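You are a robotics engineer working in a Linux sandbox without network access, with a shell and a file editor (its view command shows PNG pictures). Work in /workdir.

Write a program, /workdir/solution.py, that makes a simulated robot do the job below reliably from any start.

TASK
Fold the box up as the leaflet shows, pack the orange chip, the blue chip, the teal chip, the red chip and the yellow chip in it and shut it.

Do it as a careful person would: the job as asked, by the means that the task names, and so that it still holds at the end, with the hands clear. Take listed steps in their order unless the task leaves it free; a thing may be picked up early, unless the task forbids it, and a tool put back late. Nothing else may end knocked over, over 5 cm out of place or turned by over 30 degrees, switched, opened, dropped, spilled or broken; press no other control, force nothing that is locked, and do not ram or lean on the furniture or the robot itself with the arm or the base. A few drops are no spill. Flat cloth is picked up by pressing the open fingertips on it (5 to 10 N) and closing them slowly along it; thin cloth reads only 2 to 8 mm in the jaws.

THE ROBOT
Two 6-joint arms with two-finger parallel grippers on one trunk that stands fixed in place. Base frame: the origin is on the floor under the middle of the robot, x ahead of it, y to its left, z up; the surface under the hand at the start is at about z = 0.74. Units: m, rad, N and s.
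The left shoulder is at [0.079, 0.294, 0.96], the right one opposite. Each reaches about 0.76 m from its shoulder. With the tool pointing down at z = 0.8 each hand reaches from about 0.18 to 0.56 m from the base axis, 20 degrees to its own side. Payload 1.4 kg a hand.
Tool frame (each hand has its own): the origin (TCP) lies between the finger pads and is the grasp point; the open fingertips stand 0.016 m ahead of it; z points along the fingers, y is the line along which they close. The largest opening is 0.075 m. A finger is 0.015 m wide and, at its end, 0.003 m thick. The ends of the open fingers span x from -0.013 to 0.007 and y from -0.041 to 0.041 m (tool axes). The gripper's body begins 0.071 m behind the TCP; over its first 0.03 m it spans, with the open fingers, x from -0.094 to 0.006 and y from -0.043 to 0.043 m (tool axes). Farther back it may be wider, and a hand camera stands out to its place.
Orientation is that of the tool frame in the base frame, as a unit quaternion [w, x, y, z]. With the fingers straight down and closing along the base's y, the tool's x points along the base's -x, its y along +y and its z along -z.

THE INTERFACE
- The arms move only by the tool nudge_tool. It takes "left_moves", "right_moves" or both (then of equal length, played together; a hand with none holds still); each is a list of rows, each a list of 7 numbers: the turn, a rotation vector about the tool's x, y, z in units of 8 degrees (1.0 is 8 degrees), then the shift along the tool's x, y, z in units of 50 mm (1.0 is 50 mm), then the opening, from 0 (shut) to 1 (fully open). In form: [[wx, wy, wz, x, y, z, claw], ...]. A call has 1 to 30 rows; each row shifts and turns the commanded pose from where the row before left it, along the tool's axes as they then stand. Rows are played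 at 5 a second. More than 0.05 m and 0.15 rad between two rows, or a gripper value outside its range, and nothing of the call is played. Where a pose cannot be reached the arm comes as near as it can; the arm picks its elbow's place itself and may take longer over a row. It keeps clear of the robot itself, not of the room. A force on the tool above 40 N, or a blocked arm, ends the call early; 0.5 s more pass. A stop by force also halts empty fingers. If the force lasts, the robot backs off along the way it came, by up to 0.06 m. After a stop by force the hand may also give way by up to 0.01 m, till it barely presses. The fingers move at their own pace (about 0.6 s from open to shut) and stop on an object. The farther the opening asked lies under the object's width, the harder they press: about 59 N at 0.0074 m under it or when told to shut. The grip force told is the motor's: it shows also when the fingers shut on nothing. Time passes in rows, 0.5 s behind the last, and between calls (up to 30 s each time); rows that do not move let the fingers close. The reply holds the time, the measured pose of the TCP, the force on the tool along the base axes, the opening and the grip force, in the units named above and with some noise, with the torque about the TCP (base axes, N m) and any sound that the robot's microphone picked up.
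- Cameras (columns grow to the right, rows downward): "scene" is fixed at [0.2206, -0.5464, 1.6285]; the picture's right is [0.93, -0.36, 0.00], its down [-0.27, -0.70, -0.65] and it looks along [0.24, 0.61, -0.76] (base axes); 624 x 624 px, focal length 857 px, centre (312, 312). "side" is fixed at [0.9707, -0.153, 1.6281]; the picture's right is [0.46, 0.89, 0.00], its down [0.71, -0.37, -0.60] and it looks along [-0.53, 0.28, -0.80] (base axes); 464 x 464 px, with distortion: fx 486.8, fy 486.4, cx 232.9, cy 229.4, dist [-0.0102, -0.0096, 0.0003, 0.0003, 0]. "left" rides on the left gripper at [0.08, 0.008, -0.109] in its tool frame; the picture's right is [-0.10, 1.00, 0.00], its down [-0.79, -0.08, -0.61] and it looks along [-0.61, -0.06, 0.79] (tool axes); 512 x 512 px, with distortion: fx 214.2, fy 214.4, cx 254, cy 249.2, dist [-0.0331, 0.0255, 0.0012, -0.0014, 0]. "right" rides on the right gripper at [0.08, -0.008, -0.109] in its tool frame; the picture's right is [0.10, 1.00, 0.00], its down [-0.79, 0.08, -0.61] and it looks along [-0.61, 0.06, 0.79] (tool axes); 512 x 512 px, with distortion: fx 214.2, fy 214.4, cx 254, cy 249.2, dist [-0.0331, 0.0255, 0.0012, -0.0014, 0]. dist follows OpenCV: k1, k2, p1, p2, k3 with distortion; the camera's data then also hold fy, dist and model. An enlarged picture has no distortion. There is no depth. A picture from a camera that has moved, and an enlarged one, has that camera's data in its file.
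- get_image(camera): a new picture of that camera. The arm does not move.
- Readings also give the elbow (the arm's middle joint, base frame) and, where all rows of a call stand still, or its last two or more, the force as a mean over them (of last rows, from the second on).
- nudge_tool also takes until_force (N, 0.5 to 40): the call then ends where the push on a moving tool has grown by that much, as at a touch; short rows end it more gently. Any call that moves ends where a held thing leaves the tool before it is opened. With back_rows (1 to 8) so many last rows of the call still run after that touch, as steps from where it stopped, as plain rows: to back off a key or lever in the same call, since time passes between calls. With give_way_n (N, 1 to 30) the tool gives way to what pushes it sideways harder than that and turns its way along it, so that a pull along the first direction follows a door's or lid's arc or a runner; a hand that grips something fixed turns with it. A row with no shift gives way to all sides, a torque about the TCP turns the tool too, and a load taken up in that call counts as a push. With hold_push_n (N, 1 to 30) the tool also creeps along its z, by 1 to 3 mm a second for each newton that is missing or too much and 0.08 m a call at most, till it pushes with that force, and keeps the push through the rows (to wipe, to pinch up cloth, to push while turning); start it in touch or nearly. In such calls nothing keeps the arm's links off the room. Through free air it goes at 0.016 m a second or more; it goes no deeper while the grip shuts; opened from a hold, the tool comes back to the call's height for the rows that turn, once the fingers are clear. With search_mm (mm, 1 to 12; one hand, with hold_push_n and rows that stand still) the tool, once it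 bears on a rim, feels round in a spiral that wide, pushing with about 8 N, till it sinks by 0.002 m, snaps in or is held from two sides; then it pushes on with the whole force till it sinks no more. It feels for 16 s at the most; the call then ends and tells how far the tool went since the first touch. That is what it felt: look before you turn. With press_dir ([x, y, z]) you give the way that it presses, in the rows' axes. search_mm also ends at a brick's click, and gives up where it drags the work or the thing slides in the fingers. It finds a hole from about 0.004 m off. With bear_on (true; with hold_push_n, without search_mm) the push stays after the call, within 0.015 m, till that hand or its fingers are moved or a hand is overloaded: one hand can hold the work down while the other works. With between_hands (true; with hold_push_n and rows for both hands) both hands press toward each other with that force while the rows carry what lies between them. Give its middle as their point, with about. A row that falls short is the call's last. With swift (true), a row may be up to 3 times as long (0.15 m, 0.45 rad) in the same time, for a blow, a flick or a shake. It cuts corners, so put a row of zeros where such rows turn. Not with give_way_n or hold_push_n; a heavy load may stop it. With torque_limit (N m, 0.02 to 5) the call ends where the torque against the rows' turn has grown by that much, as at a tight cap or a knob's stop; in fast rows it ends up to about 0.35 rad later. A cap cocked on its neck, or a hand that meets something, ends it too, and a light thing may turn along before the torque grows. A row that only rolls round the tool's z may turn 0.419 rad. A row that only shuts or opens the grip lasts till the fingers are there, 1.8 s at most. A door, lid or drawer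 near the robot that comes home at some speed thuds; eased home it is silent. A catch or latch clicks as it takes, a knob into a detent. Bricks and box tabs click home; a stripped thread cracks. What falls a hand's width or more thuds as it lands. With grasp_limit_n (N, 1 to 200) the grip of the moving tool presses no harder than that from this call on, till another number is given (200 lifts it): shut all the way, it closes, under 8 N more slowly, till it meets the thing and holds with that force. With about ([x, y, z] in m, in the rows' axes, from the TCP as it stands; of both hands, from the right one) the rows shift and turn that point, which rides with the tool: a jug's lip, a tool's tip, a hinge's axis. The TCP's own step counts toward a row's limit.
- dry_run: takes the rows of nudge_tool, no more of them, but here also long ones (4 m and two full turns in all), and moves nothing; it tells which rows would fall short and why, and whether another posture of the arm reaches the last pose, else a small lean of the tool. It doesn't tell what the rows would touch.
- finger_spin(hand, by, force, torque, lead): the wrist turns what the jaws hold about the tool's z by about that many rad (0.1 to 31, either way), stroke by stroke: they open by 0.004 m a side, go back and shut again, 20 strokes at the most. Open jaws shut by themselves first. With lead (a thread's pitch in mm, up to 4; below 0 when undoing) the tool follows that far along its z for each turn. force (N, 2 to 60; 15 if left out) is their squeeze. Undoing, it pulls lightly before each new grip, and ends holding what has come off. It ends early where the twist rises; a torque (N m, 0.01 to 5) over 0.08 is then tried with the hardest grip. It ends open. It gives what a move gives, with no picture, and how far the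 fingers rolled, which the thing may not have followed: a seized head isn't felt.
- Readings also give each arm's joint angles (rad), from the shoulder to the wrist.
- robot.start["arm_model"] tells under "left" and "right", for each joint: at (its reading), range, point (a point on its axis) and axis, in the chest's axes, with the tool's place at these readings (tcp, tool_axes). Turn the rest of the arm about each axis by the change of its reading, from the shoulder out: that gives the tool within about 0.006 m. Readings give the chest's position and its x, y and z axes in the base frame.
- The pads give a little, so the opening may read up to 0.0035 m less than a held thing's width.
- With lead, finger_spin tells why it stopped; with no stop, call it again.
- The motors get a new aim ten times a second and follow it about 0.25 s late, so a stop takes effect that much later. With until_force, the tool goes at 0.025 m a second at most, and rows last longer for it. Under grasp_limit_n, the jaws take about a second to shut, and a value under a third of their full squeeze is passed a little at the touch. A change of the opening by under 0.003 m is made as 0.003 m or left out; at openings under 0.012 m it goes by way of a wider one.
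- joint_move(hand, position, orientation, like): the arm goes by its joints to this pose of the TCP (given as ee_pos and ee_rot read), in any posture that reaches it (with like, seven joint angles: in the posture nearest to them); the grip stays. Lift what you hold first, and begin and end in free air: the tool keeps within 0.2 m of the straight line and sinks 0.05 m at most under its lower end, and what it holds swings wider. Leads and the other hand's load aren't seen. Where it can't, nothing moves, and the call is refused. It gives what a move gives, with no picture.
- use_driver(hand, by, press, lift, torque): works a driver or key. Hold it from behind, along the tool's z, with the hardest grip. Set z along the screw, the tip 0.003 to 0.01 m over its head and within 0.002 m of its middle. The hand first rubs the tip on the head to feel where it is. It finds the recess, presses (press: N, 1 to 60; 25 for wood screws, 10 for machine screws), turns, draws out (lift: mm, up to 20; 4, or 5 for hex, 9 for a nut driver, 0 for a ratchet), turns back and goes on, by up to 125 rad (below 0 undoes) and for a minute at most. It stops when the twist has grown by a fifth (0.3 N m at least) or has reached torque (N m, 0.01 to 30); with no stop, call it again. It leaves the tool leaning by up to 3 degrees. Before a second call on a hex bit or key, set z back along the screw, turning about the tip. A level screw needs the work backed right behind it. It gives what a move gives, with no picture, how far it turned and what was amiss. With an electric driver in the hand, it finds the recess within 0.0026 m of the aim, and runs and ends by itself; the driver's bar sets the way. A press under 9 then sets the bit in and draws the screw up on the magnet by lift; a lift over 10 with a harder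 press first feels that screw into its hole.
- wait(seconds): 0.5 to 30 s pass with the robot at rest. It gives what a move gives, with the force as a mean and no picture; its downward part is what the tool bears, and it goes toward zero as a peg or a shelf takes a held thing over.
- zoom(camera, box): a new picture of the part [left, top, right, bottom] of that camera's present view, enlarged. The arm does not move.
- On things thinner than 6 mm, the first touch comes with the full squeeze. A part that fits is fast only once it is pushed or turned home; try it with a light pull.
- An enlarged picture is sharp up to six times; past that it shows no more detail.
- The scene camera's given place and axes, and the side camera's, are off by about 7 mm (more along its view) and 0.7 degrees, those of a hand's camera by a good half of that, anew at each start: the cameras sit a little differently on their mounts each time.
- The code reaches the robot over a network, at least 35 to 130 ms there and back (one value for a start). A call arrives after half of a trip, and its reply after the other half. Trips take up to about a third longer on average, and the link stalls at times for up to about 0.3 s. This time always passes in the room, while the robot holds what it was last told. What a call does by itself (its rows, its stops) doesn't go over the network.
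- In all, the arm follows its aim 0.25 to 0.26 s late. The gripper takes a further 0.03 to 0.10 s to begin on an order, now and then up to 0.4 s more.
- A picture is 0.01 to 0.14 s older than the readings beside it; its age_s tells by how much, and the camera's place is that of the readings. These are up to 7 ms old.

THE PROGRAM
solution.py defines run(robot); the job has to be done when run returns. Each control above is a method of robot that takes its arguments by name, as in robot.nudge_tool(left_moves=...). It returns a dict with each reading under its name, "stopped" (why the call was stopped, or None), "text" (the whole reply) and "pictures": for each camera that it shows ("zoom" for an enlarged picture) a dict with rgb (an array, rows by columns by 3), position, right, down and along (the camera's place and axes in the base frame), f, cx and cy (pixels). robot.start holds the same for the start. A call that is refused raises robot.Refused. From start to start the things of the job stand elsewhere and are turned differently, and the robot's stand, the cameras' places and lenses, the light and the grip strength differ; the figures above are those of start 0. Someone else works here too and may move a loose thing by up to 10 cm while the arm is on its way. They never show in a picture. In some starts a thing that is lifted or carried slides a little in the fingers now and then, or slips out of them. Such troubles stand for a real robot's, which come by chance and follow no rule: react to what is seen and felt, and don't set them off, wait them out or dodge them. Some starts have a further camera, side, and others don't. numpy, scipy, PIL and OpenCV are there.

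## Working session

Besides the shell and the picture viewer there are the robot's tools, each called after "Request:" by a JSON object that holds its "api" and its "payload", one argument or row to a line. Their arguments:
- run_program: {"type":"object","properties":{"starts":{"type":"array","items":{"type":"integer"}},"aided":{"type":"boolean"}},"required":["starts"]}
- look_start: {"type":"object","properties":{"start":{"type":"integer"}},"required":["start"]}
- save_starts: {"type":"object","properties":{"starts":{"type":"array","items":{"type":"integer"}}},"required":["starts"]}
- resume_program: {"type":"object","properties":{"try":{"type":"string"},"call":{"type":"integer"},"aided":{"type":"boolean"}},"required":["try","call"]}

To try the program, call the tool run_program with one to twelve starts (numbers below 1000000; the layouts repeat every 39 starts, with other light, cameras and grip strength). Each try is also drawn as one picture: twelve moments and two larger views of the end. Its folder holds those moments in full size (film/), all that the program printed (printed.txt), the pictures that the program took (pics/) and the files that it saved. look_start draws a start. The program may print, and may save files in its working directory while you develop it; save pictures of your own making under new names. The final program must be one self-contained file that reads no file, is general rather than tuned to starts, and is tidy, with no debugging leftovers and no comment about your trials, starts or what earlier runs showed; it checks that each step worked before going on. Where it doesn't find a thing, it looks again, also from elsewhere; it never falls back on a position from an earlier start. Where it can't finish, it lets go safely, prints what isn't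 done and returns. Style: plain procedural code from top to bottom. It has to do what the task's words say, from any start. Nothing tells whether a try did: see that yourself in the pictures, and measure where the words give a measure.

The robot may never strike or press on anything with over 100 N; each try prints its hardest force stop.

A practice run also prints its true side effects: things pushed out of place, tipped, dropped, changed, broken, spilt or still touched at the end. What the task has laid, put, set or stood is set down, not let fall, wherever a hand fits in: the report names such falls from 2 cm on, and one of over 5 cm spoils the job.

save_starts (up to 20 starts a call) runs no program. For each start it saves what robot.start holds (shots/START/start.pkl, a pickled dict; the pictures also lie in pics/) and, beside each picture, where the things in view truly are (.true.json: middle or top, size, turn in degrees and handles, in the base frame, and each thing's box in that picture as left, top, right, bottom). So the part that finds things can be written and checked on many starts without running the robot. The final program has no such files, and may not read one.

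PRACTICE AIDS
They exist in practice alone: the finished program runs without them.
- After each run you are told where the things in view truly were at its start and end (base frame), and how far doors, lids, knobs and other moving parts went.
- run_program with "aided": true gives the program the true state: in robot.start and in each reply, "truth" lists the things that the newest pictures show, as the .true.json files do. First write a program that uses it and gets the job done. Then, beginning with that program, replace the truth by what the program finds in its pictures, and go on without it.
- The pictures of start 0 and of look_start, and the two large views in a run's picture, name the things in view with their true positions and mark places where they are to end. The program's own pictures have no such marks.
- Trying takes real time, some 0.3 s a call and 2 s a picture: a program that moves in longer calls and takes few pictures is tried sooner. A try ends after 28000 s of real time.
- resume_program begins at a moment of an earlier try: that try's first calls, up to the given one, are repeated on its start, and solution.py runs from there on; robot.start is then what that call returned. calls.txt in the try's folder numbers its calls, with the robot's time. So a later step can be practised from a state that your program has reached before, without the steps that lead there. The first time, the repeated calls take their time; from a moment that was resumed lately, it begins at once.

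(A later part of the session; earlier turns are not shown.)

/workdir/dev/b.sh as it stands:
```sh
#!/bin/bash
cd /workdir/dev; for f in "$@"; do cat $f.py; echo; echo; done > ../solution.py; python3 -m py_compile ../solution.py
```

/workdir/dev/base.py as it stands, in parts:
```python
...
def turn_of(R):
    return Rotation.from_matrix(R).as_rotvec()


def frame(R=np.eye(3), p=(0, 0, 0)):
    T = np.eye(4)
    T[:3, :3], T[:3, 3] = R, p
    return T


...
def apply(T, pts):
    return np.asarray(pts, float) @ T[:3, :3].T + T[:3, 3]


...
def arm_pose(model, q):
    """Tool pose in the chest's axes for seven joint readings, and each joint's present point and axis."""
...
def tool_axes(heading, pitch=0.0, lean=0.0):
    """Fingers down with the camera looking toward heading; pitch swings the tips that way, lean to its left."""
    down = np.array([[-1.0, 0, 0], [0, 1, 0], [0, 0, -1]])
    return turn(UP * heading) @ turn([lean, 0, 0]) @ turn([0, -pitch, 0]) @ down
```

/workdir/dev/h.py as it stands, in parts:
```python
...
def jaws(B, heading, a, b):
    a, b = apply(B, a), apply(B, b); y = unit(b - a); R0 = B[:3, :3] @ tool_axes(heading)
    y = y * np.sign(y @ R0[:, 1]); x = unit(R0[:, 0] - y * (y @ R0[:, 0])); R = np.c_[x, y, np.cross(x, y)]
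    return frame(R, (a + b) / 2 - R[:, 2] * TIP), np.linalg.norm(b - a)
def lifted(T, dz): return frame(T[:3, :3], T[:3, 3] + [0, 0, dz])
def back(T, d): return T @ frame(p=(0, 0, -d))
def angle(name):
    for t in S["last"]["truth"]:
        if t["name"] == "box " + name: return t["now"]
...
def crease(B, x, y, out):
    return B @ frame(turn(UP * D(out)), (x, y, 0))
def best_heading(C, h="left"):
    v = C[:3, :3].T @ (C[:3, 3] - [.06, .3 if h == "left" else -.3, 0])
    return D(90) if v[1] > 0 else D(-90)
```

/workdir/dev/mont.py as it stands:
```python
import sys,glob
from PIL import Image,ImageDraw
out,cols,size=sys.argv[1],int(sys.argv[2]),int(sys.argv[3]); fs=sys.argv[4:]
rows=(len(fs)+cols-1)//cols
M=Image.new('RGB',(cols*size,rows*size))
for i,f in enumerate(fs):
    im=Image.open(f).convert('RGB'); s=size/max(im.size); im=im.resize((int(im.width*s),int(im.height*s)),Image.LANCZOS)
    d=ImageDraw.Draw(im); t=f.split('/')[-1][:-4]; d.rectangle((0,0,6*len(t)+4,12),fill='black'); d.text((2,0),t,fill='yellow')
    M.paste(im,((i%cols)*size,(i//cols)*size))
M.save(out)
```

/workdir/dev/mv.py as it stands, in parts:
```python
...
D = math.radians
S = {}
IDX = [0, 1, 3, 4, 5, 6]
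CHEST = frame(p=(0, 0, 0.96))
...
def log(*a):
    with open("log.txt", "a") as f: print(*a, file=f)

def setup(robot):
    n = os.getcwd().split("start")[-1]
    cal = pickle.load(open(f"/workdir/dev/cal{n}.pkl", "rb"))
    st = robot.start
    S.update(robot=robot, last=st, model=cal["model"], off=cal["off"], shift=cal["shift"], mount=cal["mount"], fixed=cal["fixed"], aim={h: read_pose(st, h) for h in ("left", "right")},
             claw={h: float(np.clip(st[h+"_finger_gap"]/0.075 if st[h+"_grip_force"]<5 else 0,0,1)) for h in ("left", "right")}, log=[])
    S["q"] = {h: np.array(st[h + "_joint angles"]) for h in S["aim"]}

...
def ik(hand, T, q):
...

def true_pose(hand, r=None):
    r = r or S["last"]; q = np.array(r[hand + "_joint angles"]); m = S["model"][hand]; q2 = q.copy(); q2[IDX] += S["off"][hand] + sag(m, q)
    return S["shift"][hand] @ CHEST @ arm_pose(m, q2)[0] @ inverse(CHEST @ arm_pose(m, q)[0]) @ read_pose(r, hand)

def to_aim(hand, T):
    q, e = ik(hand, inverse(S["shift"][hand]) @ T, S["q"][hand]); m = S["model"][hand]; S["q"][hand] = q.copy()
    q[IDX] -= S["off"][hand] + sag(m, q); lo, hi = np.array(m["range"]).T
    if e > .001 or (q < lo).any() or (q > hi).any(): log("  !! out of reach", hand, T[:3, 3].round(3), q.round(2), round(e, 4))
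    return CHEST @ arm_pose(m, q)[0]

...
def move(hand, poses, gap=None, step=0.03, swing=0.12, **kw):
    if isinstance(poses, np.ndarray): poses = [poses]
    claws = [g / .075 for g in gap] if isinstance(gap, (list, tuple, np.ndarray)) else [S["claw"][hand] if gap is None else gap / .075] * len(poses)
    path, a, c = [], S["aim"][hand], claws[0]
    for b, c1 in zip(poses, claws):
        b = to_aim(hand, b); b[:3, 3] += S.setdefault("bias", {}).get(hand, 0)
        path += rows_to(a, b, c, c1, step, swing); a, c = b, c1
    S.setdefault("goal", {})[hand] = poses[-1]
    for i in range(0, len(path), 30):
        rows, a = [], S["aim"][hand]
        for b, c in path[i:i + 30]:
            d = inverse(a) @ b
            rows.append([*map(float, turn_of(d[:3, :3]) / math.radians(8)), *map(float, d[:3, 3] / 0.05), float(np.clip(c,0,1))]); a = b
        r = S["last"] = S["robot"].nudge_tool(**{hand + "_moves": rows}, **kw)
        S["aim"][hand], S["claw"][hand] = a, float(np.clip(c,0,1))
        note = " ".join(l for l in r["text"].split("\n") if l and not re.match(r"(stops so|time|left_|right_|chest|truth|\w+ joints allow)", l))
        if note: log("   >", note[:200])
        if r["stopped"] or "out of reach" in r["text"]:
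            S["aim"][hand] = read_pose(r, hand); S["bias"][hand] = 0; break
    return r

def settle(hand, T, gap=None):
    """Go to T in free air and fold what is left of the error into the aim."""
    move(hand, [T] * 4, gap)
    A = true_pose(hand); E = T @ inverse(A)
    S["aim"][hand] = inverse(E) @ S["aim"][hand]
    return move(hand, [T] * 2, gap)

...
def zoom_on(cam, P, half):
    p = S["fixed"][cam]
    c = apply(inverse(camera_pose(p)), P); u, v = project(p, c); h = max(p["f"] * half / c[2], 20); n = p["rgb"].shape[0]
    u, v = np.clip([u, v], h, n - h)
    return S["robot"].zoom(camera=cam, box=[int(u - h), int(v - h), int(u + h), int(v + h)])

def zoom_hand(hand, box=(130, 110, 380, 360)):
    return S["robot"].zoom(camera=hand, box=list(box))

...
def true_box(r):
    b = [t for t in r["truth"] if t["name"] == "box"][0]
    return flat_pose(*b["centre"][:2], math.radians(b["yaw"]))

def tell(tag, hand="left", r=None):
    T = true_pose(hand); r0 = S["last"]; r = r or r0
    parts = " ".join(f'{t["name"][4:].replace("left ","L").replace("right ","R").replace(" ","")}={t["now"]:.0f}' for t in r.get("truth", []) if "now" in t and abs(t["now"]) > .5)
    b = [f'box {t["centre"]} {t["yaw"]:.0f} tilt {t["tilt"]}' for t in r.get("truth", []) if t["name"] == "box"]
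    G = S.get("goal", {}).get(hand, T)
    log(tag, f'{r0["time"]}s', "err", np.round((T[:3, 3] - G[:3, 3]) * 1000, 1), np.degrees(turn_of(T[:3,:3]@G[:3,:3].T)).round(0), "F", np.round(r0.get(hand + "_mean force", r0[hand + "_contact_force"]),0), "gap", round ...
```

```bash
cd /workdir; cat $(ls -d runs/* | tail -1)/log.txt | cut -c1-250
```

```text
left side 0:0/0/20 0:0/4/22 0:0/5/23 2:1/15/18 6:5/13/14 11:10/12/16 16:15/10/15 21:21/8/14 26:26/6/13 31:31/4/11 36:9/0/11 41:9/0/9 rest 9.3
left side 0:9/0/21 0:9/5/23 0:9/4/20 2:10/14/19 6:14/12/17 11:20/11/16 16:25/9/14 21:31/7/14 26:36/4/12 31:41/3/12 c 36:16/0/10 41:16/0/9 rest 16.4
right side 0:0/0/12 0:0/7/13 0:0/6/11 2:2/5/13 6:6/4/14 11:11/4/14 16:0/0/17 21:0/0/16 26:0/0/18 31:0/0/19 36:0/0/18 41:0/0/14 rest 0.2
   > stopped in row 3 (left hand): the force on the tool passed its limit at 40 N (the readings are from after the stop); the commanded pose is now the measured one
right side 0:0/0/-0 0:0/0/9 0:-0/4/9 2:2/5/15 6:6/4/11 11:10/4/13 16:0/0/13 21:0/0/13 26:0/0/13 31:0/0/14 36:0/0/13 41:0/0/18 rest 0.1
inner wall 0:-0/0/14 0:0/0/14 0:0/0/14 2:-0/0/13 6:0/0/15 11:0/0/13 16:0/0/15 21:0/0/14 26:0/0/14 31:0/0/16 36:0/0/16 41:0/0/13 rest 0.4
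  !! out of reach left [ 0.407 -0.045  0.785] [0.74 1.37 0.   0.39 1.45 1.66 0.86] 0.0021
  !! out of reach left [ 0.407 -0.045  0.748] [0.74 1.54 0.   0.18 1.5  1.66 0.86] 0.0011
  !! out of reach left [ 0.407 -0.045  0.749] [ 0.73  1.64  0.   -0.02  1.58  1.64  0.86] 0.0
  !! out of reach left [ 0.407 -0.044  0.751] [ 0.72  2.16  0.   -0.07  1.68  1.59  0.84] 0.2824
   > stopped in row 3 (left hand): the force on the tool passed its limit at 56 N (the readings are from after the stop); the commanded pose is now the measured one
  !! out of reach left [ 0.407 -0.042  0.752] [ 0.7   2.16  0.   -0.07  1.68  1.53  0.82] 0.2856
   > stopped in row 3 (left hand): the force on the tool passed its limit at 59 N (the readings are from after the stop); the commanded pose is now the measured one
  !! out of reach left [ 0.407 -0.041  0.754] [ 0.67  2.16  0.   -0.07  1.68  1.46  0.8 ] 0.2883
   > stopped in row 3 (left hand): the force on the tool passed its limit at 61 N (the readings are from after the stop); the commanded pose is now the measured one
  !! out of reach left [ 0.407 -0.039  0.755] [ 0.65  2.16  0.   -0.07  1.68  1.39  0.79] 0.2902
   > stopped in row 3 (left hand): the force on the tool passed its limit at 62 N (the readings are from after the stop); the commanded pose is now the measured one
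  !! out of reach left [ 0.407 -0.037  0.756] [ 0.62  2.16  0.   -0.07  1.68  1.32  0.78] 0.2914
   > stopped in row 3 (left hand): the force on the tool passed its limit at 55 N (the readings are from after the stop); the commanded pose is now the measured one
  !! out of reach left [ 0.406 -0.034  0.757] [ 0.6   2.16  0.   -0.07  1.68  1.25  0.77] 0.2919
   > stopped in row 3 (left hand): the force on the tool passed its limit at 55 N (the readings are from after the stop); the commanded pose is now the measured one
  !! out of reach left [ 0.406 -0.032  0.758] [ 0.57  2.16  0.   -0.07  1.68  1.17  0.77] 0.292
   > stopped in row 5 (left hand): the force on the tool passed its limit at 42 N (the readings are from after the stop); the commanded pose is now the measured one
  !! out of reach left [ 0.406 -0.03   0.758] [ 0.54  2.16  0.   -0.07  1.68  1.09  0.77] 0.2918
   > stopped in row 4 (left hand): the force on the tool passed its limit at 59 N (the readings are from after the stop); the commanded pose is now the measured one
  !! out of reach left [ 0.406 -0.03   0.768] [ 0.54  2.16  0.   -0.07  1.68  1.09  0.77] 0.2979
   > stopped in row 3 (left hand): the force on the tool passed its limit at 66 N (the readings are from after the stop); the commanded pose is now the measured one
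  !! out of reach left [ 0.406 -0.03   0.798] [ 0.54  2.16  0.   -0.07  1.68  1.09  0.77] 0.3166
   > stopped in row 3 (left hand): the force on the tool passed its limit at 62 N (the readings are from after the stop); the commanded pose is now the measured one
inner wall 0:0/0/12 0:0/4/10 0:0/2/11 2:2/5/11 6:1/0/7 11:1/0/7 16:2/0/12 21:2/0/13 26:1/0/13 31:1/0/12 36:1/0/5 41:1/0/8 rest 0.8
  !! out of reach left [0.367 0.364 0.785] [-0.11  2.16  0.   -0.07  1.68  1.62  0.03] 0.2493
   > stopped in row 5 (left hand): the force on the tool passed its limit at 40 N (the readings are from after the stop); the commanded pose is now the measured one
  !! out of reach left [0.367 0.364 0.765] [-0.19  2.16  0.   -0.07  1.68  1.57 -0.07] 0.2299
  !! out of reach left [0.367 0.364 0.765] [-0.2   2.16  0.   -0.07  1.68  1.56 -0.08] 0.2299
  !! out of reach left [0.367 0.364 0.765] [-0.2   2.16  0.   -0.07  1.68  1.56 -0.08] 0.2299
  !! out of reach left [0.367 0.364 0.765] [-0.2   2.16  0.   -0.07  1.68  1.56 -0.08] 0.2299
   > stopped in row 5 (left hand): the force on the tool passed its limit at 46 N (the readings are from after the stop); the commanded pose is now the measured one
  !! out of reach left [0.367 0.364 0.765] [-0.2   2.16  0.   -0.07  1.68  1.56 -0.08] 0.2299
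  !! out of reach left [0.367 0.364 0.765] [-0.2   2.16  0.   -0.07  1.68  1.56 -0.08] 0.2299
   > left hand out of reach, approached as far as the arm can: row 19 (row 19: the arm can't take that pose from this posture; short by 0.021 m and 0.035 rad)
  !! out of reach left [0.367 0.364 0.75 ] [-0.2   2.16  0.   -0.07  1.68  1.56 -0.08] 0.2171
  !! out of reach left [0.367 0.364 0.75 ] [-0.2   2.16  0.   -0.07  1.68  1.56 -0.08] 0.2171
  !! out of reach left [0.367 0.364 0.75 ] [-0.2   2.16  0.   -0.07  1.68  1.56 -0.08] 0.2171
   > stopped in row 6 (left hand): the force on the tool passed its limit at 57 N (the readings are from after the stop); the commanded pose is now the measured one
  !! out of reach left [0.367 0.364 0.75 ] [-0.2   2.16  0.   -0.07  1.68  1.55 -0.08] 0.2169
   > stopped in row 4 (left hand): the force on the tool passed its limit at 59 N (the readings are from after the stop); the commanded pose is now the measured one
  !! out of reach left [0.367 0.364 0.75 ] [-0.21  2.16  0.   -0.07  1.68  1.54 -0.08] 0.2168
   > stopped in row 4 (left hand): the force on the tool passed its limit at 60 N (the readings are from after the stop); the commanded pose is now the measured one
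  !! out of reach left [0.367 0.364 0.751] [-0.19  2.16  0.   -0.07  1.68  1.57 -0.07] 0.2178
   > stopped in row 4 (left hand): the force on the tool passed its limit at 61 N (the readings are from after the stop); the commanded pose is now the measured one
  !! out of reach left [0.368 0.363 0.752] [-0.16  2.16  0.   -0.07  1.68  1.63 -0.04] 0.2195
   > stopped in row 4 (left hand): the force on the tool passed its limit at 58 N (the readings are from after the stop); the commanded pose is now the measured one
  !! out of reach left [0.368 0.362 0.754] [-0.12  2.16  0.   -0.07  1.68  1.71  0.  ] 0.2203
   > stopped in row 4 (left hand): the force on the tool passed its limit at 60 N (the readings are from after the stop); the commanded pose is now the measured one
  !! out of reach left [0.368 0.36  0.755] [-0.08  2.16  0.   -0.07  1.68  1.79  0.05] 0.2197
   > stopped in row 4 (left hand): the force on the tool passed its limit at 54 N (the readings are from after the stop); the commanded pose is now the measured one
  !! out of reach left [0.368 0.358 0.756] [-0.04  2.16  0.   -0.07  1.68  1.87  0.09] 0.2178
   > stopped in row 5 (left hand): the force on the tool passed its limit at 59 N (the readings are from after the stop); the commanded pose is now the measured one
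  !! out of reach left [0.368 0.356 0.757] [ 0.    2.16  0.   -0.07  1.68  1.96  0.14] 0.2145
   > stopped in row 4 (left hand): the force on the tool passed its limit at 55 N (the readings are from after the stop); the commanded pose is now the measured one
  !! out of reach left [0.368 0.354 0.758] [ 0.04  2.16  0.   -0.07  1.68  2.04  0.19] 0.2099
   > stopped in row 4 (left hand): the force on the tool passed its limit at 52 N (the readings are from after the stop); the commanded pose is now the measured one
  !! out of reach left [0.368 0.352 0.759] [ 0.08  2.16  0.   -0.07  1.68  2.12  0.24] 0.2042
   > stopped in row 4 (left hand): the force on the tool passed its limit at 57 N (the readings are from after the stop); the commanded pose is now the measured one
  !! out of reach left [0.369 0.35  0.759] [ 0.12  2.16  0.   -0.07  1.68  2.2   0.29] 0.1976
   > stopped in row 5 (left hand): the force on the tool passed its limit at 52 N (the readings are from after the stop); the commanded pose is now the measured one
  !! out of reach left [0.369 0.35  0.769] [ 0.13  2.16  0.   -0.07  1.68  2.2   0.29] 0.2063
   > stopped in row 4 (left hand): the force on the tool passed its limit at 57 N (the readings are from after the stop); the commanded pose is now the measured one
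  !! out of reach left [0.369 0.35  0.799] [ 0.13  2.16  0.   -0.07  1.68  2.2   0.29] 0.2335
   > the left forearm leant on something, up to 13 N stopped in row 4 (left hand): the force on the tool passed its limit at 54 N (the readings are from after the stop); the commanded pose is now the measu
lid flap 0:0/0/-0 0:0/0/8 0:0/0/10 2:0/0/12 6:0/0/11 11:0/0/12 16:0/0/9 21:0/0/2 26:0/0/12 31:0/0/5 36:0/0/9 41:0/0/9 rest 0.0
  !! out of reach left [0.324 0.438 0.785] [-0.37  2.16  0.   -0.07  1.68  1.66 -0.16] 0.2486
   > the left forearm leant on something, up to 16 N stopped in row 7 (left hand): the force on the tool passed its limit at 56 N (the readings are from after the stop); the commanded pose is now the measu
  !! out of reach left [0.324 0.438 0.765] [-0.45  2.16  0.   -0.07  1.68  1.57 -0.2 ] 0.2302
  !! out of reach left [0.324 0.438 0.765] [-0.46  2.16  0.   -0.07  1.68  1.56 -0.2 ] 0.2302
  !! out of reach left [0.324 0.438 0.765] [-0.46  2.16  0.   -0.07  1.68  1.56 -0.2 ] 0.2302
  !! out of reach left [0.324 0.438 0.765] [-0.46  2.16  0.   -0.07  1.68  1.56 -0.2 ] 0.2302
   > stopped in row 5 (left hand): the force on the tool passed its limit at 55 N (the readings are from after the stop); the commanded pose is now the measured one
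  !! out of reach left [0.324 0.438 0.765] [-0.46  2.16  0.   -0.07  1.68  1.56 -0.2 ] 0.2302
  !! out of reach left [0.324 0.438 0.765] [-0.46  2.16  0.   -0.07  1.68  1.56 -0.2 ] 0.2302
   > stopped in row 11 (left hand): the force on the tool passed its limit at 51 N (the readings are from after the stop); the commanded pose is now the measured one
  !! out of reach left [0.324 0.438 0.75 ] [-0.46  2.16  0.   -0.07  1.68  1.56 -0.2 ] 0.2173
  !! out of reach left [0.324 0.438 0.75 ] [-0.46  2.16  0.   -0.07  1.68  1.56 -0.2 ] 0.2173
  !! out of reach left [0.324 0.438 0.75 ] [-0.46  2.16  0.   -0.07  1.68  1.56 -0.2 ] 0.2173
   > stopped in row 3 (left hand): the force on the tool passed its limit at 63 N (the readings are from after the stop); the commanded pose is now the measured one
  !! out of reach left [0.324 0.438 0.75 ] [-0.46  2.16  0.   -0.07  1.68  1.55 -0.2 ] 0.2171
   > stopped in row 2 (left hand): the force on the tool passed its limit at 40 N (the readings are from after the stop); the commanded pose is now the measured one
  !! out of reach left [0.324 0.439 0.75 ] [-0.46  2.16  0.   -0.07  1.68  1.54 -0.2 ] 0.217
   > stopped in row 3 (left hand): the force on the tool passed its limit at 47 N (the readings are from after the stop); the commanded pose is now the measured one
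  !! out of reach left [0.324 0.438 0.751] [-0.45  2.16  0.   -0.07  1.68  1.57 -0.19] 0.2181
   > stopped in row 3 (left hand): the force on the tool passed its limit at 58 N (the readings are from after the stop); the commanded pose is now the measured one
  !! out of reach left [0.324 0.437 0.752] [-0.42  2.16  0.   -0.07  1.68  1.63 -0.16] 0.2204
   > stopped in row 3 (left hand): the force on the tool passed its limit at 59 N (the readings are from after the stop); the commanded pose is now the measured one
  !! out of reach left [0.324 0.436 0.754] [-0.38  2.16  0.   -0.07  1.68  1.71 -0.11] 0.222
   > stopped in row 3 (left hand): the force on the tool passed its limit at 60 N (the readings are from after the stop); the commanded pose is now the measured one
  !! out of reach left [0.325 0.434 0.755] [-0.34  2.16  0.   -0.07  1.68  1.79 -0.07] 0.2223
   > stopped in row 3 (left hand): the force on the tool passed its limit at 47 N (the readings are from after the stop); the commanded pose is now the measured one
  !! out of reach left [0.325 0.433 0.756] [-0.29  2.16  0.   -0.07  1.68  1.87 -0.02] 0.2212
   > stopped in row 3 (left hand): the force on the tool passed its limit at 72 N (the readings are from after the stop); the commanded pose is now the measured one
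  !! out of reach left [0.325 0.431 0.757] [-0.25  2.16  0.   -0.07  1.68  1.95  0.02] 0.2188
   > stopped in row 3 (left hand): the force on the tool passed its limit at 59 N (the readings are from after the stop); the commanded pose is now the measured one
  !! out of reach left [0.326 0.429 0.758] [-0.2   2.16  0.   -0.07  1.68  2.04  0.07] 0.2151
   > stopped in row 3 (left hand): the force on the tool passed its limit at 48 N (the readings are from after the stop); the commanded pose is now the measured one
  !! out of reach left [0.326 0.427 0.759] [-0.16  2.16  0.   -0.07  1.68  2.12  0.12] 0.2103
   > stopped in row 3 (left hand): the force on the tool passed its limit at 57 N (the readings are from after the stop); the commanded pose is now the measured one
  !! out of reach left [0.327 0.425 0.759] [-0.12  2.16  0.   -0.07  1.68  2.21  0.18] 0.2044
   > stopped in row 3 (left hand): the force on the tool passed its limit at 57 N (the readings are from after the stop); the commanded pose is now the measured one
  !! out of reach left [0.327 0.425 0.769] [-0.11  2.16  0.   -0.07  1.68  2.21  0.18] 0.2125
   > stopped in row 3 (left hand): the force on the tool passed its limit at 55 N (the readings are from after the stop); the commanded pose is now the measured one
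  !! out of reach left [0.327 0.425 0.799] [-0.11  2.16  0.   -0.07  1.68  2.21  0.18] 0.2385
   > stopped in row 3 (left hand): the force on the tool passed its limit at 67 N (the readings are from after the stop); the commanded pose is now the measured one
lid flap 0:0/0/13 0:0/0/4 0:0/0/7 2:0/0/8 6:0/0/8 11:0/0/9 16:0/0/7 21:0/0/7 26:0/0/7 31:0/0/9 36:0/0/9 41:0/0/9 rest 0.1
  !! out of reach left [0.227 0.336 0.785] [ 0.11  2.16  0.   -0.07  1.68  1.87 -0.96] 0.31
   > stopped in row 4 (left hand): the force on the tool passed its limit at 52 N (the readings are from after the stop); the commanded pose is now the measured one
  !! out of reach left [0.227 0.336 0.765] [ 0.11  2.16  0.   -0.07  1.68  1.7  -1.16] 0.3005
  !! out of reach left [0.227 0.336 0.765] [ 0.1   2.16  0.   -0.07  1.68  1.65 -1.19] 0.3018
  !! out of reach left [0.227 0.336 0.765] [ 0.09  2.16  0.   -0.07  1.68  1.64 -1.2 ] 0.3019
  !! out of reach left [0.227 0.336 0.765] [ 0.09  2.16  0.   -0.07  1.68  1.64 -1.2 ] 0.302
   > stopped in row 4 (left hand): the force on the tool passed its limit at 53 N (the readings are from after the stop); the commanded pose is now the measured one
  !! out of reach left [0.227 0.336 0.765] [ 0.09  2.16  0.   -0.07  1.68  1.64 -1.2 ] 0.302
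< truncated lines 121-150 >
...rad)
  !! out of reach left [0.241 0.339 0.802] [-0.05  2.16  0.   -0.07  1.68  1.51 -1.37] 0.3007
   > left hand out of reach, approached as far as the arm can: row 1 (row 1: joint 4 at its end (1 is at the shoulder); short by 0.028 m and 0.087 rad)
left lid wing 0:0/0/7 0:0/0/0 0:0/0/5 2:0/0/5 6:0/0/3 11:0/0/9 16:0/0/-0 21:0/0/-2 26:0/0/-2 31:0/0/-2 36:0/0/-1 41:0/0/-2 rest 0.5
  !! out of reach left [0.085 0.221 0.785] [ 0.26  2.16  0.   -0.07  1.68  1.47 -0.82] 0.3901
   > left hand out of reach, approached as far as the arm can: row 1 (row 1: joint 4 at its end (1 is at the shoulder); short by 0.03 m and 0.087 rad)
  !! out of reach left [0.085 0.221 0.765] [ 0.55  2.16  0.   -0.07  1.68  1.52 -0.45] 0.3495
  !! out of reach left [0.085 0.221 0.765] [ 0.78  2.16  0.   -0.07  1.68  1.57 -0.2 ] 0.3335
  !! out of reach left [0.085 0.221 0.765] [ 0.95  2.16  0.   -0.07  1.68  1.61 -0.04] 0.326
  !! out of reach left [0.085 0.221 0.765] [ 1.05  2.16  0.   -0.07  1.68  1.63  0.06] 0.3228
   > left hand out of reach, approached as far as the arm can: row 1 (row 1: joint 4 at its end (1 is at the shoulder); short by 0.029 m and 0.087 rad)
  !! out of reach left [0.085 0.221 0.765] [ 1.13  2.16  0.   -0.07  1.68  1.65  0.13] 0.3216
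  !! out of reach left [0.085 0.221 0.765] [ 1.17  2.16  0.   -0.07  1.68  1.66  0.18] 0.3212
   > left hand out of reach, approached as far as the arm can: row 1 (row 1: joint 4 at its end (1 is at the shoulder); short by 0.018 m and 0.122 rad)
  !! out of reach left [0.085 0.221 0.752] [ 1.2   2.16  0.   -0.07  1.68  1.66  0.21] 0.3132
  !! out of reach left [0.085 0.221 0.752] [ 1.22  2.16  0.   -0.07  1.68  1.67  0.22] 0.3132
  !! out of reach left [0.085 0.221 0.752] [ 1.23  2.16  0.   -0.07  1.68  1.67  0.23] 0.3132
   > left hand out of reach, approached as far as the arm can: row 1 (row 1: joint 4 at its end (1 is at the shoulder); short by 0.03 m and 0.087 rad)
  !! out of reach left [0.085 0.221 0.752] [ 1.24  2.16  0.   -0.07  1.68  1.68  0.25] 0.3131
   > left hand out of reach, approached as far as the arm can: row 1 (row 1: joint 4 at its end (1 is at the shoulder); short by 0.027 m and 0.087 rad)
  !! out of reach left [0.085 0.22  0.752] [ 1.25  2.16  0.   -0.07  1.68  1.68  0.26] 0.3131
   > left hand out of reach, approached as far as the arm can: row 1 (row 1: joint 4 at its end (1 is at the shoulder); short by 0.028 m and 0.087 rad)
  !! out of reach left [0.086 0.221 0.753] [ 1.24  2.16  0.   -0.07  1.68  1.67  0.25] 0.3139
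   > left hand out of reach, approached as far as the arm can: row 1 (row 1: joint 4 at its end (1 is at the shoulder); short by 0.028 m and 0.087 rad)
  !! out of reach left [0.086 0.221 0.754] [ 1.21  2.16  0.   -0.07  1.68  1.62  0.21] 0.3154
   > left hand out of reach, approached as far as the arm can: row 1 (row 1: joint 4 at its end (1 is at the shoulder); short by 0.028 m and 0.087 rad)
  !! out of reach left [0.088 0.222 0.756] [ 1.15  2.16  0.   -0.07  1.68  1.55  0.14] 0.3169
   > left hand out of reach, approached as far as the arm can: row 1 (row 1: joint 4 at its end (1 is at the shoulder); short by 0.03 m and 0.087 rad)
  !! out of reach left [0.089 0.223 0.757] [ 1.06  2.16  0.   -0.07  1.68  1.48  0.05] 0.3176
   > left hand out of reach, approached as far as the arm can: row 1 (row 1: joint 4 at its end (1 is at the shoulder); short by 0.029 m and 0.087 rad)
  !! out of reach left [0.09  0.224 0.758] [ 0.97  2.16  0.   -0.07  1.68  1.4  -0.05] 0.3176
   > left hand out of reach, approached as far as the arm can: row 1 (row 1: joint 4 at its end (1 is at the shoulder); short by 0.028 m and 0.07 rad)
  !! out of reach left [0.092 0.225 0.759] [ 0.86  2.16  0.   -0.07  1.68  1.32 -0.16] 0.3172
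   > left hand out of reach, approached as far as the arm can: row 1 (row 1: joint 4 at its end (1 is at the shoulder); short by 0.03 m and 0.07 rad)
  !! out of reach left [0.094 0.226 0.76 ] [ 0.76  2.16  0.   -0.07  1.68  1.25 -0.28] 0.3168
   > left hand out of reach, approached as far as the arm can: row 1 (row 1: joint 4 at its end (1 is at the shoulder); short by 0.029 m and 0.07 rad)
  !! out of reach left [0.096 0.227 0.761] [ 0.65  2.16  0.   -0.07  1.68  1.18 -0.4 ] 0.3169
   > left hand out of reach, approached as far as the arm can: row 1 (row 1: joint 4 at its end (1 is at the shoulder); short by 0.028 m and 0.07 rad)
  !! out of reach left [0.097 0.228 0.762] [ 0.55  2.16  0.   -0.07  1.68  1.12 -0.53] 0.3182
   > left hand out of reach, approached as far as the arm can: row 1 (row 1: joint 4 at its end (1 is at the shoulder); short by 0.029 m and 0.07 rad)
  !! out of reach left [0.097 0.228 0.772] [ 0.5   2.16  0.   -0.07  1.68  1.12 -0.59] 0.3266
   > left hand out of reach, approached as far as the arm can: row 1 (row 1: joint 4 at its end (1 is at the shoulder); short by 0.028 m and 0.07 rad)
  !! out of reach left [0.097 0.228 0.802] [ 0.47  2.16  0.   -0.07  1.68  1.12 -0.63] 0.3475
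   > left hand out of reach, approached as far as the arm can: row 1 (row 1: joint 4 at its end (1 is at the shoulder); short by 0.028 m and 0.07 rad)
left lid wing 0:0/0/1 0:0/0/0 0:0/0/0 2:0/0/1 6:0/0/1 11:0/0/1 16:0/0/1 21:0/0/1 26:0/0/1 31:0/0/1 36:0/0/0 41:0/0/1 rest 0.5
  !! out of reach left [0.273 0.334 0.785] [ 0.17  2.16  0.   -0.07  1.68  1.57 -0.8 ] 0.2797
   > left hand out of reach, approached as far as the arm can: row 1 (row 1: joint 4 at its end (1 is at the shoulder); short by 0.028 m and 0.087 rad)
  !! out of reach left [0.273 0.334 0.765] [ 0.07  2.16  0.   -0.07  1.68  1.6  -0.92] 0.2611
  !! out of reach left [0.273 0.334 0.765] [ 0.03  2.16  0.   -0.07  1.68  1.59 -0.96] 0.2616
  !! out of reach left [0.273 0.334 0.765] [ 0.02  2.16  0.   -0.07  1.68  1.59 -0.97] 0.2618
  !! out of reach left [0.273 0.334 0.765] [ 0.02  2.16  0.   -0.07  1.68  1.59 -0.98] 0.2618
   > left hand out of reach, approached as far as the arm can: row 1 (row 1: joint 4 at its end (1 is at the shoulder); short by 0.03 m and 0.105 rad)
  !! out of reach left [0.273 0.334 0.765] [ 0.02  2.16  0.   -0.07  1.68  1.59 -0.98] 0.2619
  !! out of reach left [0.273 0.334 0.765] [ 0.02  2.16  0.   -0.07  1.68  1.59 -0.98] 0.2619
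   > left hand out of reach, approached as far as the arm can: row 1 (row 1: joint 4 at its end (1 is at the shoulder); short by 0.015 m and 0.122 rad)
  !! out of reach left [0.273 0.334 0.748] [ 0.02  2.16  0.   -0.07  1.68  1.58 -0.98] 0.2484
  !! out of reach left [0.273 0.334 0.748] [ 0.02  2.16  0.   -0.07  1.68  1.58 -0.98] 0.2484
  !! out of reach left [0.273 0.334 0.748] [ 0.02  2.16  0.   -0.07  1.68  1.58 -0.98] 0.2484
   > left hand out of reach, approached as far as the arm can: row 1 (row 1: joint 4 at its end (1 is at the shoulder); short by 0.03 m and 0.105 rad)
  !! out of reach left [0.273 0.334 0.748] [ 0.01  2.16  0.   -0.07  1.68  1.58 -0.98] 0.2478
   > left hand out of reach, approached as far as the arm can: row 1 (row 1: joint 4 at its end (1 is at the shoulder); short by 0.03 m and 0.105 rad)
  !! out of reach left [0.273 0.334 0.748] [ 0.01  2.16  0.   -0.07  1.68  1.58 -0.98] 0.2475
   > left hand out of reach, approached as far as the arm can: row 1 (row 1: joint 4 at its end (1 is at the shoulder); short by 0.029 m and 0.105 rad)
  !! out of reach left [0.273 0.334 0.749] [ 0.02  2.16  0.   -0.07  1.68  1.59 -0.97] 0.2498
   > left hand out of reach, approached as far as the arm can: row 1 (row 1: joint 4 at its end (1 is at the shoulder); short by 0.03 m and 0.105 rad)
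  !! out of reach left [0.272 0.334 0.75 ] [ 0.04  2.16  0.   -0.07  1.68  1.62 -0.95] 0.2555
   > left hand out of reach, approached as far as the arm can: row 1 (row 1: joint 4 at its end (1 is at the shoulder); short by 0.029 m and 0.105 rad)
  !! out of reach left [0.271 0.333 0.752] [ 0.07  2.16  0.   -0.07  1.68  1.66 -0.92] 0.2627
   > left hand out of reach, approached as far as the arm can: row 1 (row 1: joint 4 at its end (1 is at the shoulder); short by 0.029 m and 0.105 rad)
  !! out of reach left [0.269 0.332 0.753] [ 0.1   2.16  0.   -0.07  1.68  1.71 -0.89] 0.27
   > left hand out of reach, approached as far as the arm can: row 1 (row 1: joint 4 at its end (1 is at the shoulder); short by 0.03 m and 0.105 rad)
  !! out of reach left [0.268 0.331 0.754] [ 0.14  2.16  0.   -0.07  1.68  1.76 -0.85] 0.2772
   > left hand out of reach, approached as far as the arm can: row 1 (row 1: joint 4 at its end (1 is at the shoulder); short by 0.03 m and 0.105 rad)
  !! out of reach left [0.266 0.33  0.755] [ 0.19  2.16  0.   -0.07  1.68  1.82 -0.82] 0.2842
   > left hand out of reach, approached as far as the arm can: row 1 (row 1: joint 4 at its end (1 is at the shoulder); short by 0.03 m and 0.105 rad)
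  !! out of reach left [0.264 0.329 0.756] [ 0.23  2.16  0.   -0.07  1.68  1.89 -0.78] 0.291
   > left hand out of reach, approached as far as the arm can: row 1 (row 1: joint 4 at its end (1 is at the shoulder); short by 0.03 m and 0.105 rad)
  !! out of reach left [0.263 0.328 0.757] [ 0.29  2.16  0.   -0.07  1.68  1.96 -0.74] 0.2973
   > left hand out of reach, approached as far as the arm can: row 1 (row 1: joint 4 at its end (1 is at the shoulder); short by 0.03 m and 0.105 rad)
  !! out of reach left [0.261 0.327 0.758] [ 0.35  2.16  0.   -0.07  1.68  2.04 -0.7 ] 0.3032
   > left hand out of reach, approached as far as the arm can: row 1 (row 1: joint 4 at its end (1 is at the shoulder); short by 0.029 m and 0.122 rad)
  !! out of reach left [0.261 0.327 0.768] [ 0.38  2.16  0.   -0.07  1.68  2.07 -0.69] 0.3084
   > left hand out of reach, approached as far as the arm can: row 1 (row 1: joint 4 at its end (1 is at the shoulder); short by 0.03 m and 0.122 rad)
  !! out of reach left [0.261 0.327 0.798] [ 0.39  2.16  0.   -0.07  1.68  2.08 -0.68] 0.3266
   > left hand out of reach, approached as far as the arm can: row 1 (row 1: joint 4 at its end (1 is at the shoulder); short by 0.03 m and 0.122 rad)
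right lid wing 0:1/0/2 0:1/0/1 0:1/0/1 2:1/0/0 6:1/0/2 11:1/0/2 16:1/0/1 21:1/0/2 26:1/0/2 31:1/0/1 36:1/0/2 41:1/0/1 rest 1.3
  !! out of reach left [0.272 0.334 0.785] [ 0.15  2.16  0.   -0.07  1.68  1.69 -0.89] 0.2785
   > left hand out of reach, approached as far as the arm can: row 1 (row 1: joint 4 at its end (1 is at the shoulder); short by 0.028 m and 0.087 rad)
  !! out of reach left [0.272 0.334 0.765] [ 0.06  2.16  0.   -0.07  1.68  1.61 -0.95] 0.2619
  !! out of reach left [0.272 0.334 0.765] [ 0.03  2.16  0.   -0.07  1.68  1.59 -0.97] 0.2621
  !! out of reach left [0.272 0.334 0.765] [ 0.02  2.16  0.   -0.07  1.68  1.59 -0.97] 0.2622
  !! out of reach left [0.272 0.334 0.765] [ 0.02  2.16  0.   -0.07  1.68  1.59 -0.98] 0.2623
   > left hand out of reach, approached as far as the arm can: row 1 (row 1: joint 4 at its end (1 is at the shoulder); short by 0.029 m and 0.105 rad)
  !! out of reach left [0.272 0.334 0.765] [ 0.02  2.16  0.   -0.07  1.68  1.59 -0.98] 0.2623
  !! out of reach left [0.272 0.334 0.765] [ 0.02  2.16  0.   -0.07  1.68  1.59 -0.98] 0.2623
   > left hand out of reach, approached as far as the arm can: row 1 (row 1: joint 4 at its end (1 is at the shoulder); short by 0.014 m and 0.122 rad)
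  !! out of reach left [0.272 0.334 0.748] [ 0.02  2.16  0.   -0.07  1.68  1.58 -0.98] 0.2489
  !! out of reach left [0.272 0.334 0.748] [ 0.02  2.16  0.   -0.07  1.68  1.58 -0.98] 0.2489
  !! out of reach left [0.272 0.334 0.748] [ 0.02  2.16  0.   -0.07  1.68  1.58 -0.98] 0.2489
   > left hand out of reach, approached as far as the arm can: row 1 (row 1: joint 4 at its end (1 is at the shoulder); short by 0.03 m and 0.105 rad)
  !! out of reach left [0.272 0.334 0.748] [ 0.01  2.16  0.   -0.07  1.68  1.58 -0.98] 0.2483
   > left hand out of reach, approached as far as the arm can: row 1 (row 1: joint 4 at its end (1 is at the shoulder); short by 0.03 m and 0.105 rad)
  !! out of reach left [0.272 0.334 0.748] [ 0.01  2.16  0.   -0.07  1.68  1.58 -0.98] 0.248
   > left hand out of reach, approached as far as the arm can: row 1 (row 1: joint 4 at its end (1 is at the shoulder); short by 0.03 m and 0.105 rad)
  !! out of reach left [0.272 0.334 0.749] [ 0.02  2.16  0.   -0.07  1.68  1.59 -0.97] 0.2503
   > left hand out of reach, approached as far as the arm can: row 1 (row 1: joint 4 at its end (1 is at the shoulder); short by 0.029 m and 0.105 rad)
  !! out of reach left [0.271 0.334 0.75 ] [ 0.04  2.16  0.   -0.07  1.68  1.62 -0.95] 0.2559
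   > left hand out of reach, approached as far as the arm can: row 1 (row 1: joint 4 at its end (1 is at the shoulder); short by 0.03 m and 0.105 rad)
  !! out of reach left [0.27  0.333 0.752] [ 0.07  2.16  0.   -0.07  1.68  1.66 -0.92] 0.2631
   > left hand out of reach, approached as far as the arm can: row 1 (row 1: joint 4 at its end (1 is at the shoulder); short by 0.03 m and 0.105 rad)
  !! out of reach left [0.268 0.332 0.753] [ 0.1   2.16  0.   -0.07  1.68  1.71 -0.89] 0.2704
   > left hand out of reach, approached as far as the arm can: row 1 (row 1: joint 4 at its end (1 is at the shoulder); short by 0.029 m and 0.105 rad)
  !! out of reach left [0.267 0.331 0.754] [ 0.14  2.16  0.   -0.07  1.68  1.76 -0.85] 0.2776
   > left hand out of reach, approached as far as the arm can: row 1 (row 1: joint 4 at its end (1 is at the shoulder); short by 0.029 m and 0.105 rad)
  !! out of reach left [0.265 0.33  0.755] [ 0.19  2.16  0.   -0.07  1.68  1.82 -0.82] 0.2847
   > left hand out of reach, approached as far as the arm can: row 1 (row 1: joint 4 at its end (1 is at the shoulder); short by 0.03 m and 0.105 rad)
  !! out of reach left [0.263 0.329 0.756] [ 0.23  2.16  0.   -0.07  1.68  1.89 -0.78] 0.2914
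   > left hand out of reach, approached as far as the arm can: row 1 (row 1: joint 4 at its end (1 is at the shoulder); short by 0.029 m and 0.105 rad)
  !! out of reach left [0.262 0.328 0.757] [ 0.29  2.16  0.   -0.07  1.68  1.96 -0.74] 0.2977
   > left hand out of reach, approached as far as the arm can: row 1 (row 1: joint 4 at its end (1 is at the shoulder); short by 0.03 m and 0.105 rad)
  !! out of reach left [0.26  0.327 0.758] [ 0.35  2.16  0.   -0.07  1.68  2.04 -0.7 ] 0.3036
   > left hand out of reach, approached as far as the arm can: row 1 (row 1: joint 4 at its end (1 is at the shoulder); short by 0.029 m and 0.122 rad)
  !! out of reach left [0.26  0.327 0.768] [ 0.38  2.16  0.   -0.07  1.68  2.07 -0.68] 0.3088
   > left hand out of reach, approached as far as the arm can: row 1 (row 1: joint 4 at its end (1 is at the shoulder); short by 0.03 m and 0.122 rad)
  !! out of reach left [0.26  0.327 0.798] [ 0.4   2.16  0.   -0.07  1.68  2.08 -0.67] 0.3269
   > left hand out of reach, approached as far as the arm can: row 1 (row 1: joint 4 at its end (1 is at the shoulder); short by 0.03 m and 0.122 rad)
right lid wing 0:1/0/2 0:1/0/1 0:1/0/1 2:1/0/2 6:1/0/0 11:1/0/2 16:1/0/2 21:1/0/1 26:1/0/1 31:1/0/1 36:1/0/2 41:1/0/1 rest 1.3
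```

```bash
cd /workdir
python3 - <<'EOF'
s=open('dev/mv.py').read()
a=s.index('def ik('); b=s.index('def true_pose')
s=s[:a]+'''def ik(hand, T, q=None):
    m = S["model"][hand]; lo, hi = np.array(m["range"]).T; lo[3] = max(lo[3], 0.1)
    w = apply(T, [-.044, 0, -.19]) - [.06, .3 if hand == "left" else -.3, 0]; az = math.atan2(w[1], w[0])
    y = T[:3, 1]; roll = (az - math.atan2(-y[0], y[1]) + math.pi) % (2 * math.pi) - math.pi
    q = np.array([az, .6, 0, 1.4, 1.0, 1.57, roll])
    for i in range(60):
        A, J = arm_pose(m, q); A = CHEST @ A
        e = np.r_[T[:3, 3] - A[:3, 3], 0.2 * turn_of(T[:3, :3] @ A[:3, :3].T)]
        if np.linalg.norm(e) < 1e-5: break
        Jm = np.array([np.r_[np.cross(a, A[:3, 3] - CHEST[:3, 3] - p), 0.2 * a] for p, a in J]).T
        d = np.linalg.solve(Jm.T @ Jm + 1e-5 * np.eye(6), Jm.T @ e)
        q[IDX] += d * min(1, 0.4 / (abs(d).max() + 1e-9)); q = np.clip(q, lo - .05, hi + .05)
    return q, np.linalg.norm(e)

'''+s[b:]
s=s.replace('''log("  !! out of reach", hand, T[:3, 3].round(3), q.round(2), round(e, 4))''','''raise RuntimeError(f"out of reach {hand} {T[:3, 3].round(3)} {q.round(2)} {e:.4f}")''')
s=s.replace('''S["bias"][hand] = 0; break''','''S["bias"][hand] = 0; S["stops"] = S.get("stops", 0) + 1
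            if S["stops"] > 5: raise RuntimeError("too many stops")
            break''')
open('dev/mv.py','w').write(s)
EOF
cat > dev/v.sh <<'EOF'
#!/bin/bash
d=$(ls -d /workdir/runs/* | tail -1); echo $d; head -${3:-45} $d/log.txt 2>/dev/null | cut -c1-220; tail -3 $d/printed.txt | cut -c1-300
f=$(ls $d/pics/*.png | grep -v '/000_'); [ -n "$f" ] && python3 /workdir/dev/mont.py /tmp/m.png ${1:-4} ${2:-400} $f
EOF
cat >> dev/h.py <<'EOF'
def scoop(name, place, L, dz, d0, top=36, h="left"):
    out = []; C = crease(true_box(S["last"]), *place); hd = best_heading(C)
    def at(d, r, th, dz): return jaws(C, hd, (-d, 0, .0015 + dz), (r * math.cos(D(th)), 0, -.0015 + dz + r * math.sin(D(th))))
    def go(d, e, th, n=1, gap=None):
        T, g = at(d, L + e, th, dz); r = move(h, [T] * n, gap or g); out.append(f'{th}:{angle(name):.0f}/{r[h + "_grip_force"]:.0f}/{r[h + "_contact_force"][2]:.0f}'); return T, gap or g
    T, g = at(d0 + .006, L + .004, 0, .008)
    move(h, lifted(T, .03), g); settle(h, T, g)
    go(d0 + .006, .004, 0, 3); go(d0 + .003, .001, 0); go(d0 + .0015, -.0005, 0); T, g = go(d0, -.002, 2)
    for th in range(6, top + 1, 5):
        if 1 < S["last"][h + "_grip_force"] < 6.5: g -= .003; d0 -= .002; out.append("c"); go(d0, -.001, th - 5, gap=g)
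        T, g = go(d0, -.001, th, gap=g)
    move(h, [lifted(T, .010)], g + .01); move(h, lifted(T, .04), .07)
    log(name, *out, "rest", angle(name))
def fork(C, hd, th, r):
    return jaws(C, hd, *[(r * math.cos(D(th)) - e * math.sin(D(th)), 0, r * math.sin(D(th)) + e * math.cos(D(th))) for e in (.001, -.001)])[0]
EOF
cat > dev/e3.py <<'EOF'
def run(robot):
    setup(robot); h = "left"
    move("left", frame(tool_axes(D(-60)), (.33, .2, .9)))
    move("right", frame(tool_axes(0), (0.3, -0.3, 0.95)))
    name, place = "left side", (-.0965, 0, 180)
    scoop(name, place, .045, -.008, .009)
    C = crease(true_box(S["last"]), *place); hd = best_heading(C)
    def under(x, g, z=.002): return fork(C, hd, 45, 0) @ frame() if 0 else jaws(C, hd, (x - g * .707, 0, z + g * .707), (x, 0, z))[0]
    move(h, lifted(under(.055, .03), .04), .03); settle(h, under(.055, .03, .004), .03); tell("ready")
    move(h, [under(.045, .03), under(.035, .03), under(.028, .03, .003)], .03); tell("in"); zoom_hand(h)
    move(h, [fork(C, hd, 45, .024)] * 3, .002); tell("pinched"); zoom_hand(h); a0 = 45
    for th in (60, 90, 110, 130):
        move(h, [fork(C, hd, a, .024) for a in np.linspace(a0, th, 7)] + [fork(C, hd, th, .024)] * 2, .002); tell(f"fork {th}")
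        a0 = max(45, th - 35)
        move(h, [fork(C, hd, a0, .024)] * 4, .05); tell("released")
        if th == 90: S["last"] = robot.wait(seconds=20); tell("20 s")
        if th < 130: move(h, [fork(C, hd, a0, .024)] * 3, .002)
    move(h, back(fork(C, hd, a0, .024), .06)); tell("out")
    S["last"] = robot.wait(seconds=30); tell("30 s"); zoom_on("scene", true_box(S["last"])[:3, 3], .2)
EOF
dev/b.sh base mv h e3
```

```text
(no output)
```

Request:
{"api": "run_program", "payload": {
  "starts": [12],
  "aided": true
}}

```text
start 12: the program crashed; ended at 31 s after 27 calls; force stops 0; side effects: none; picture: runs/019_start12/film.png
truly, at the start (base frame, m): box middle [0.392, 0.09, 0.741], turned 3.0 degrees; orange chip middle [0.257, -0.189, 0.757], turned -89.0 degrees; box inside top [0.392, 0.092, 0.743], turned 3.0 degrees; blue chip middle [0.297, -0.281, 0.757], turned -94.0 degrees; teal chip middle [0.345, -0.193, 0.757], turned -92.0 degrees; red chip middle [0.385, -0.284, 0.757], turned -88.0 degrees; yellow chip middle [0.433, -0.196, 0.757], turned -95.0 degrees; chip board middle [0.343, -0.238, 0.744], turned -92.0 degrees; box left front ear middle [0.278, -0.011, 0.741], turned to -0.0 degrees (shut 90.0, open 0.0); box left side middle [0.273, 0.083, 0.741], turned to 0.0 degrees (shut 90.0, open 0.0); box front wall middle [0.397, -0.002, 0.741], turned to -0.0 degrees (shut 90.0, open 0.0); box wall top middle [0.398, -0.028, 0.741], turned to -0.0 degrees (shut 90.0, open 0.0); box inner wall middle [0.4, -0.053, 0.741], turned to 0.0 degrees (shut 90.0, open 0.0); box left back ear middle [0.268, 0.174, 0.741], turned to 0.0 degrees (shut 90.0, open 0.0); yellow cloth middle [0.461, -0.409, 0.757], its own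 corners [[0.449, -0.427, 0.754], [0.337, -0.405, 0.749], [0.501, -0.349, 0.741], [0.576, -0.455, 0.741]], 28% lying open; box back wall middle [0.386, 0.182, 0.741], turned to -0.0 degrees (shut 90.0, open 0.0)
truly, at the end (base frame, m): box middle [0.392, 0.09, 0.742], turned 3.0 degrees; orange chip middle [0.257, -0.189, 0.757], turned -89.0 degrees; box inside top [0.391, 0.092, 0.743], turned 3.0 degrees; blue chip middle [0.297, -0.281, 0.757], turned -94.0 degrees; teal chip middle [0.345, -0.193, 0.757], turned -92.0 degrees; red chip middle [0.385, -0.284, 0.757], turned -88.0 degrees; yellow chip middle [0.433, -0.196, 0.757], turned -95.0 degrees; box left side middle [0.273, 0.083, 0.744], turned to 6.7 degrees (shut 90.0, open 0.0); box left back ear middle [0.268, 0.174, 0.744], turned to 0.2 degrees (shut 90.0, open 0.0); box left front ear middle [0.279, -0.011, 0.744], turned to 0.0 degrees (shut 90.0, open 0.0); box back wall middle [0.386, 0.182, 0.742], turned to -0.0 degrees (shut 90.0, open 0.0); box front wall middle [0.397, -0.001, 0.742], turned to 0.1 degrees (shut 90.0, open 0.0); box left lid wing middle [0.272, 0.265, 0.742], turned to 0.0 degrees (shut 90.0, open 0.0); box wall top middle [0.399, -0.027, 0.742], turned to -0.0 degrees (shut 90.0, open 0.0); box inner wall middle [0.4, -0.052, 0.742], turned to -0.0 degrees (shut 90.0, open 0.0); chip board middle [0.343, -0.238, 0.744], turned -92.0 degrees
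truly, parts that move: box left front ear turns from 90 (shut) to 0 (open) degrees: -0 at the start, -0 to -0 on the way, 0 at the end; box left side turns from 90 (shut) to 0 (open) degrees: 0 at the start, 0 to 26.4 on the way, 6.7 at the end; box front wall turns from 90 (shut) to 0 (open) degrees: -0 at the start, -0 to 0.1 on the way, 0.1 at the end; box wall top turns from 90 (shut) to 0 (open) degrees: -0 at the start, -0 to -0 on the way, -0 at the end; box inner wall turns from 90 (shut) to 0 (open) degrees: 0 at the start, 0 to 0 on the way, -0 at the end; box left back ear turns from 90 (shut) to 0 (open) degrees: 0 at the start, 0 to 0.2 on the way, 0.2 at the end; box back wall turns from 90 (shut) to 0 (open) degrees: -0 at the start, -0 to 0.1 on the way, -0 at the end; box left lid wing turns from 90 (shut) to 0 (open) degrees: 0 at the start, 0 to 0 on the way, 0 at the end
Traceback (most recent call last):
  File "solution.py", line 295, in run
    move(h, [fork(C, hd, a, .024) for a in np.linspace(a0, th, 7)] + [fork(C, hd, th, .024)] * 2, .002); tell(f"fork {th}")
    ~~~~^^^^^^^^^^^^^^^^^^^^^^^^^^^^^^^^^^^^^^^^^^^^^^^^^^^^^^^^^^^^^^^^^^^^^^^^^^^^^^^^^^^^^^^^^^^^^^^
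  File "solution.py", line 204, in move
    if S["stops"] > 5: raise RuntimeError("too many stops")
                       ^^^^^^^^^^^^^^^^^^^^^^^^^^^^^^^^^^^^
RuntimeError: too many stops
```

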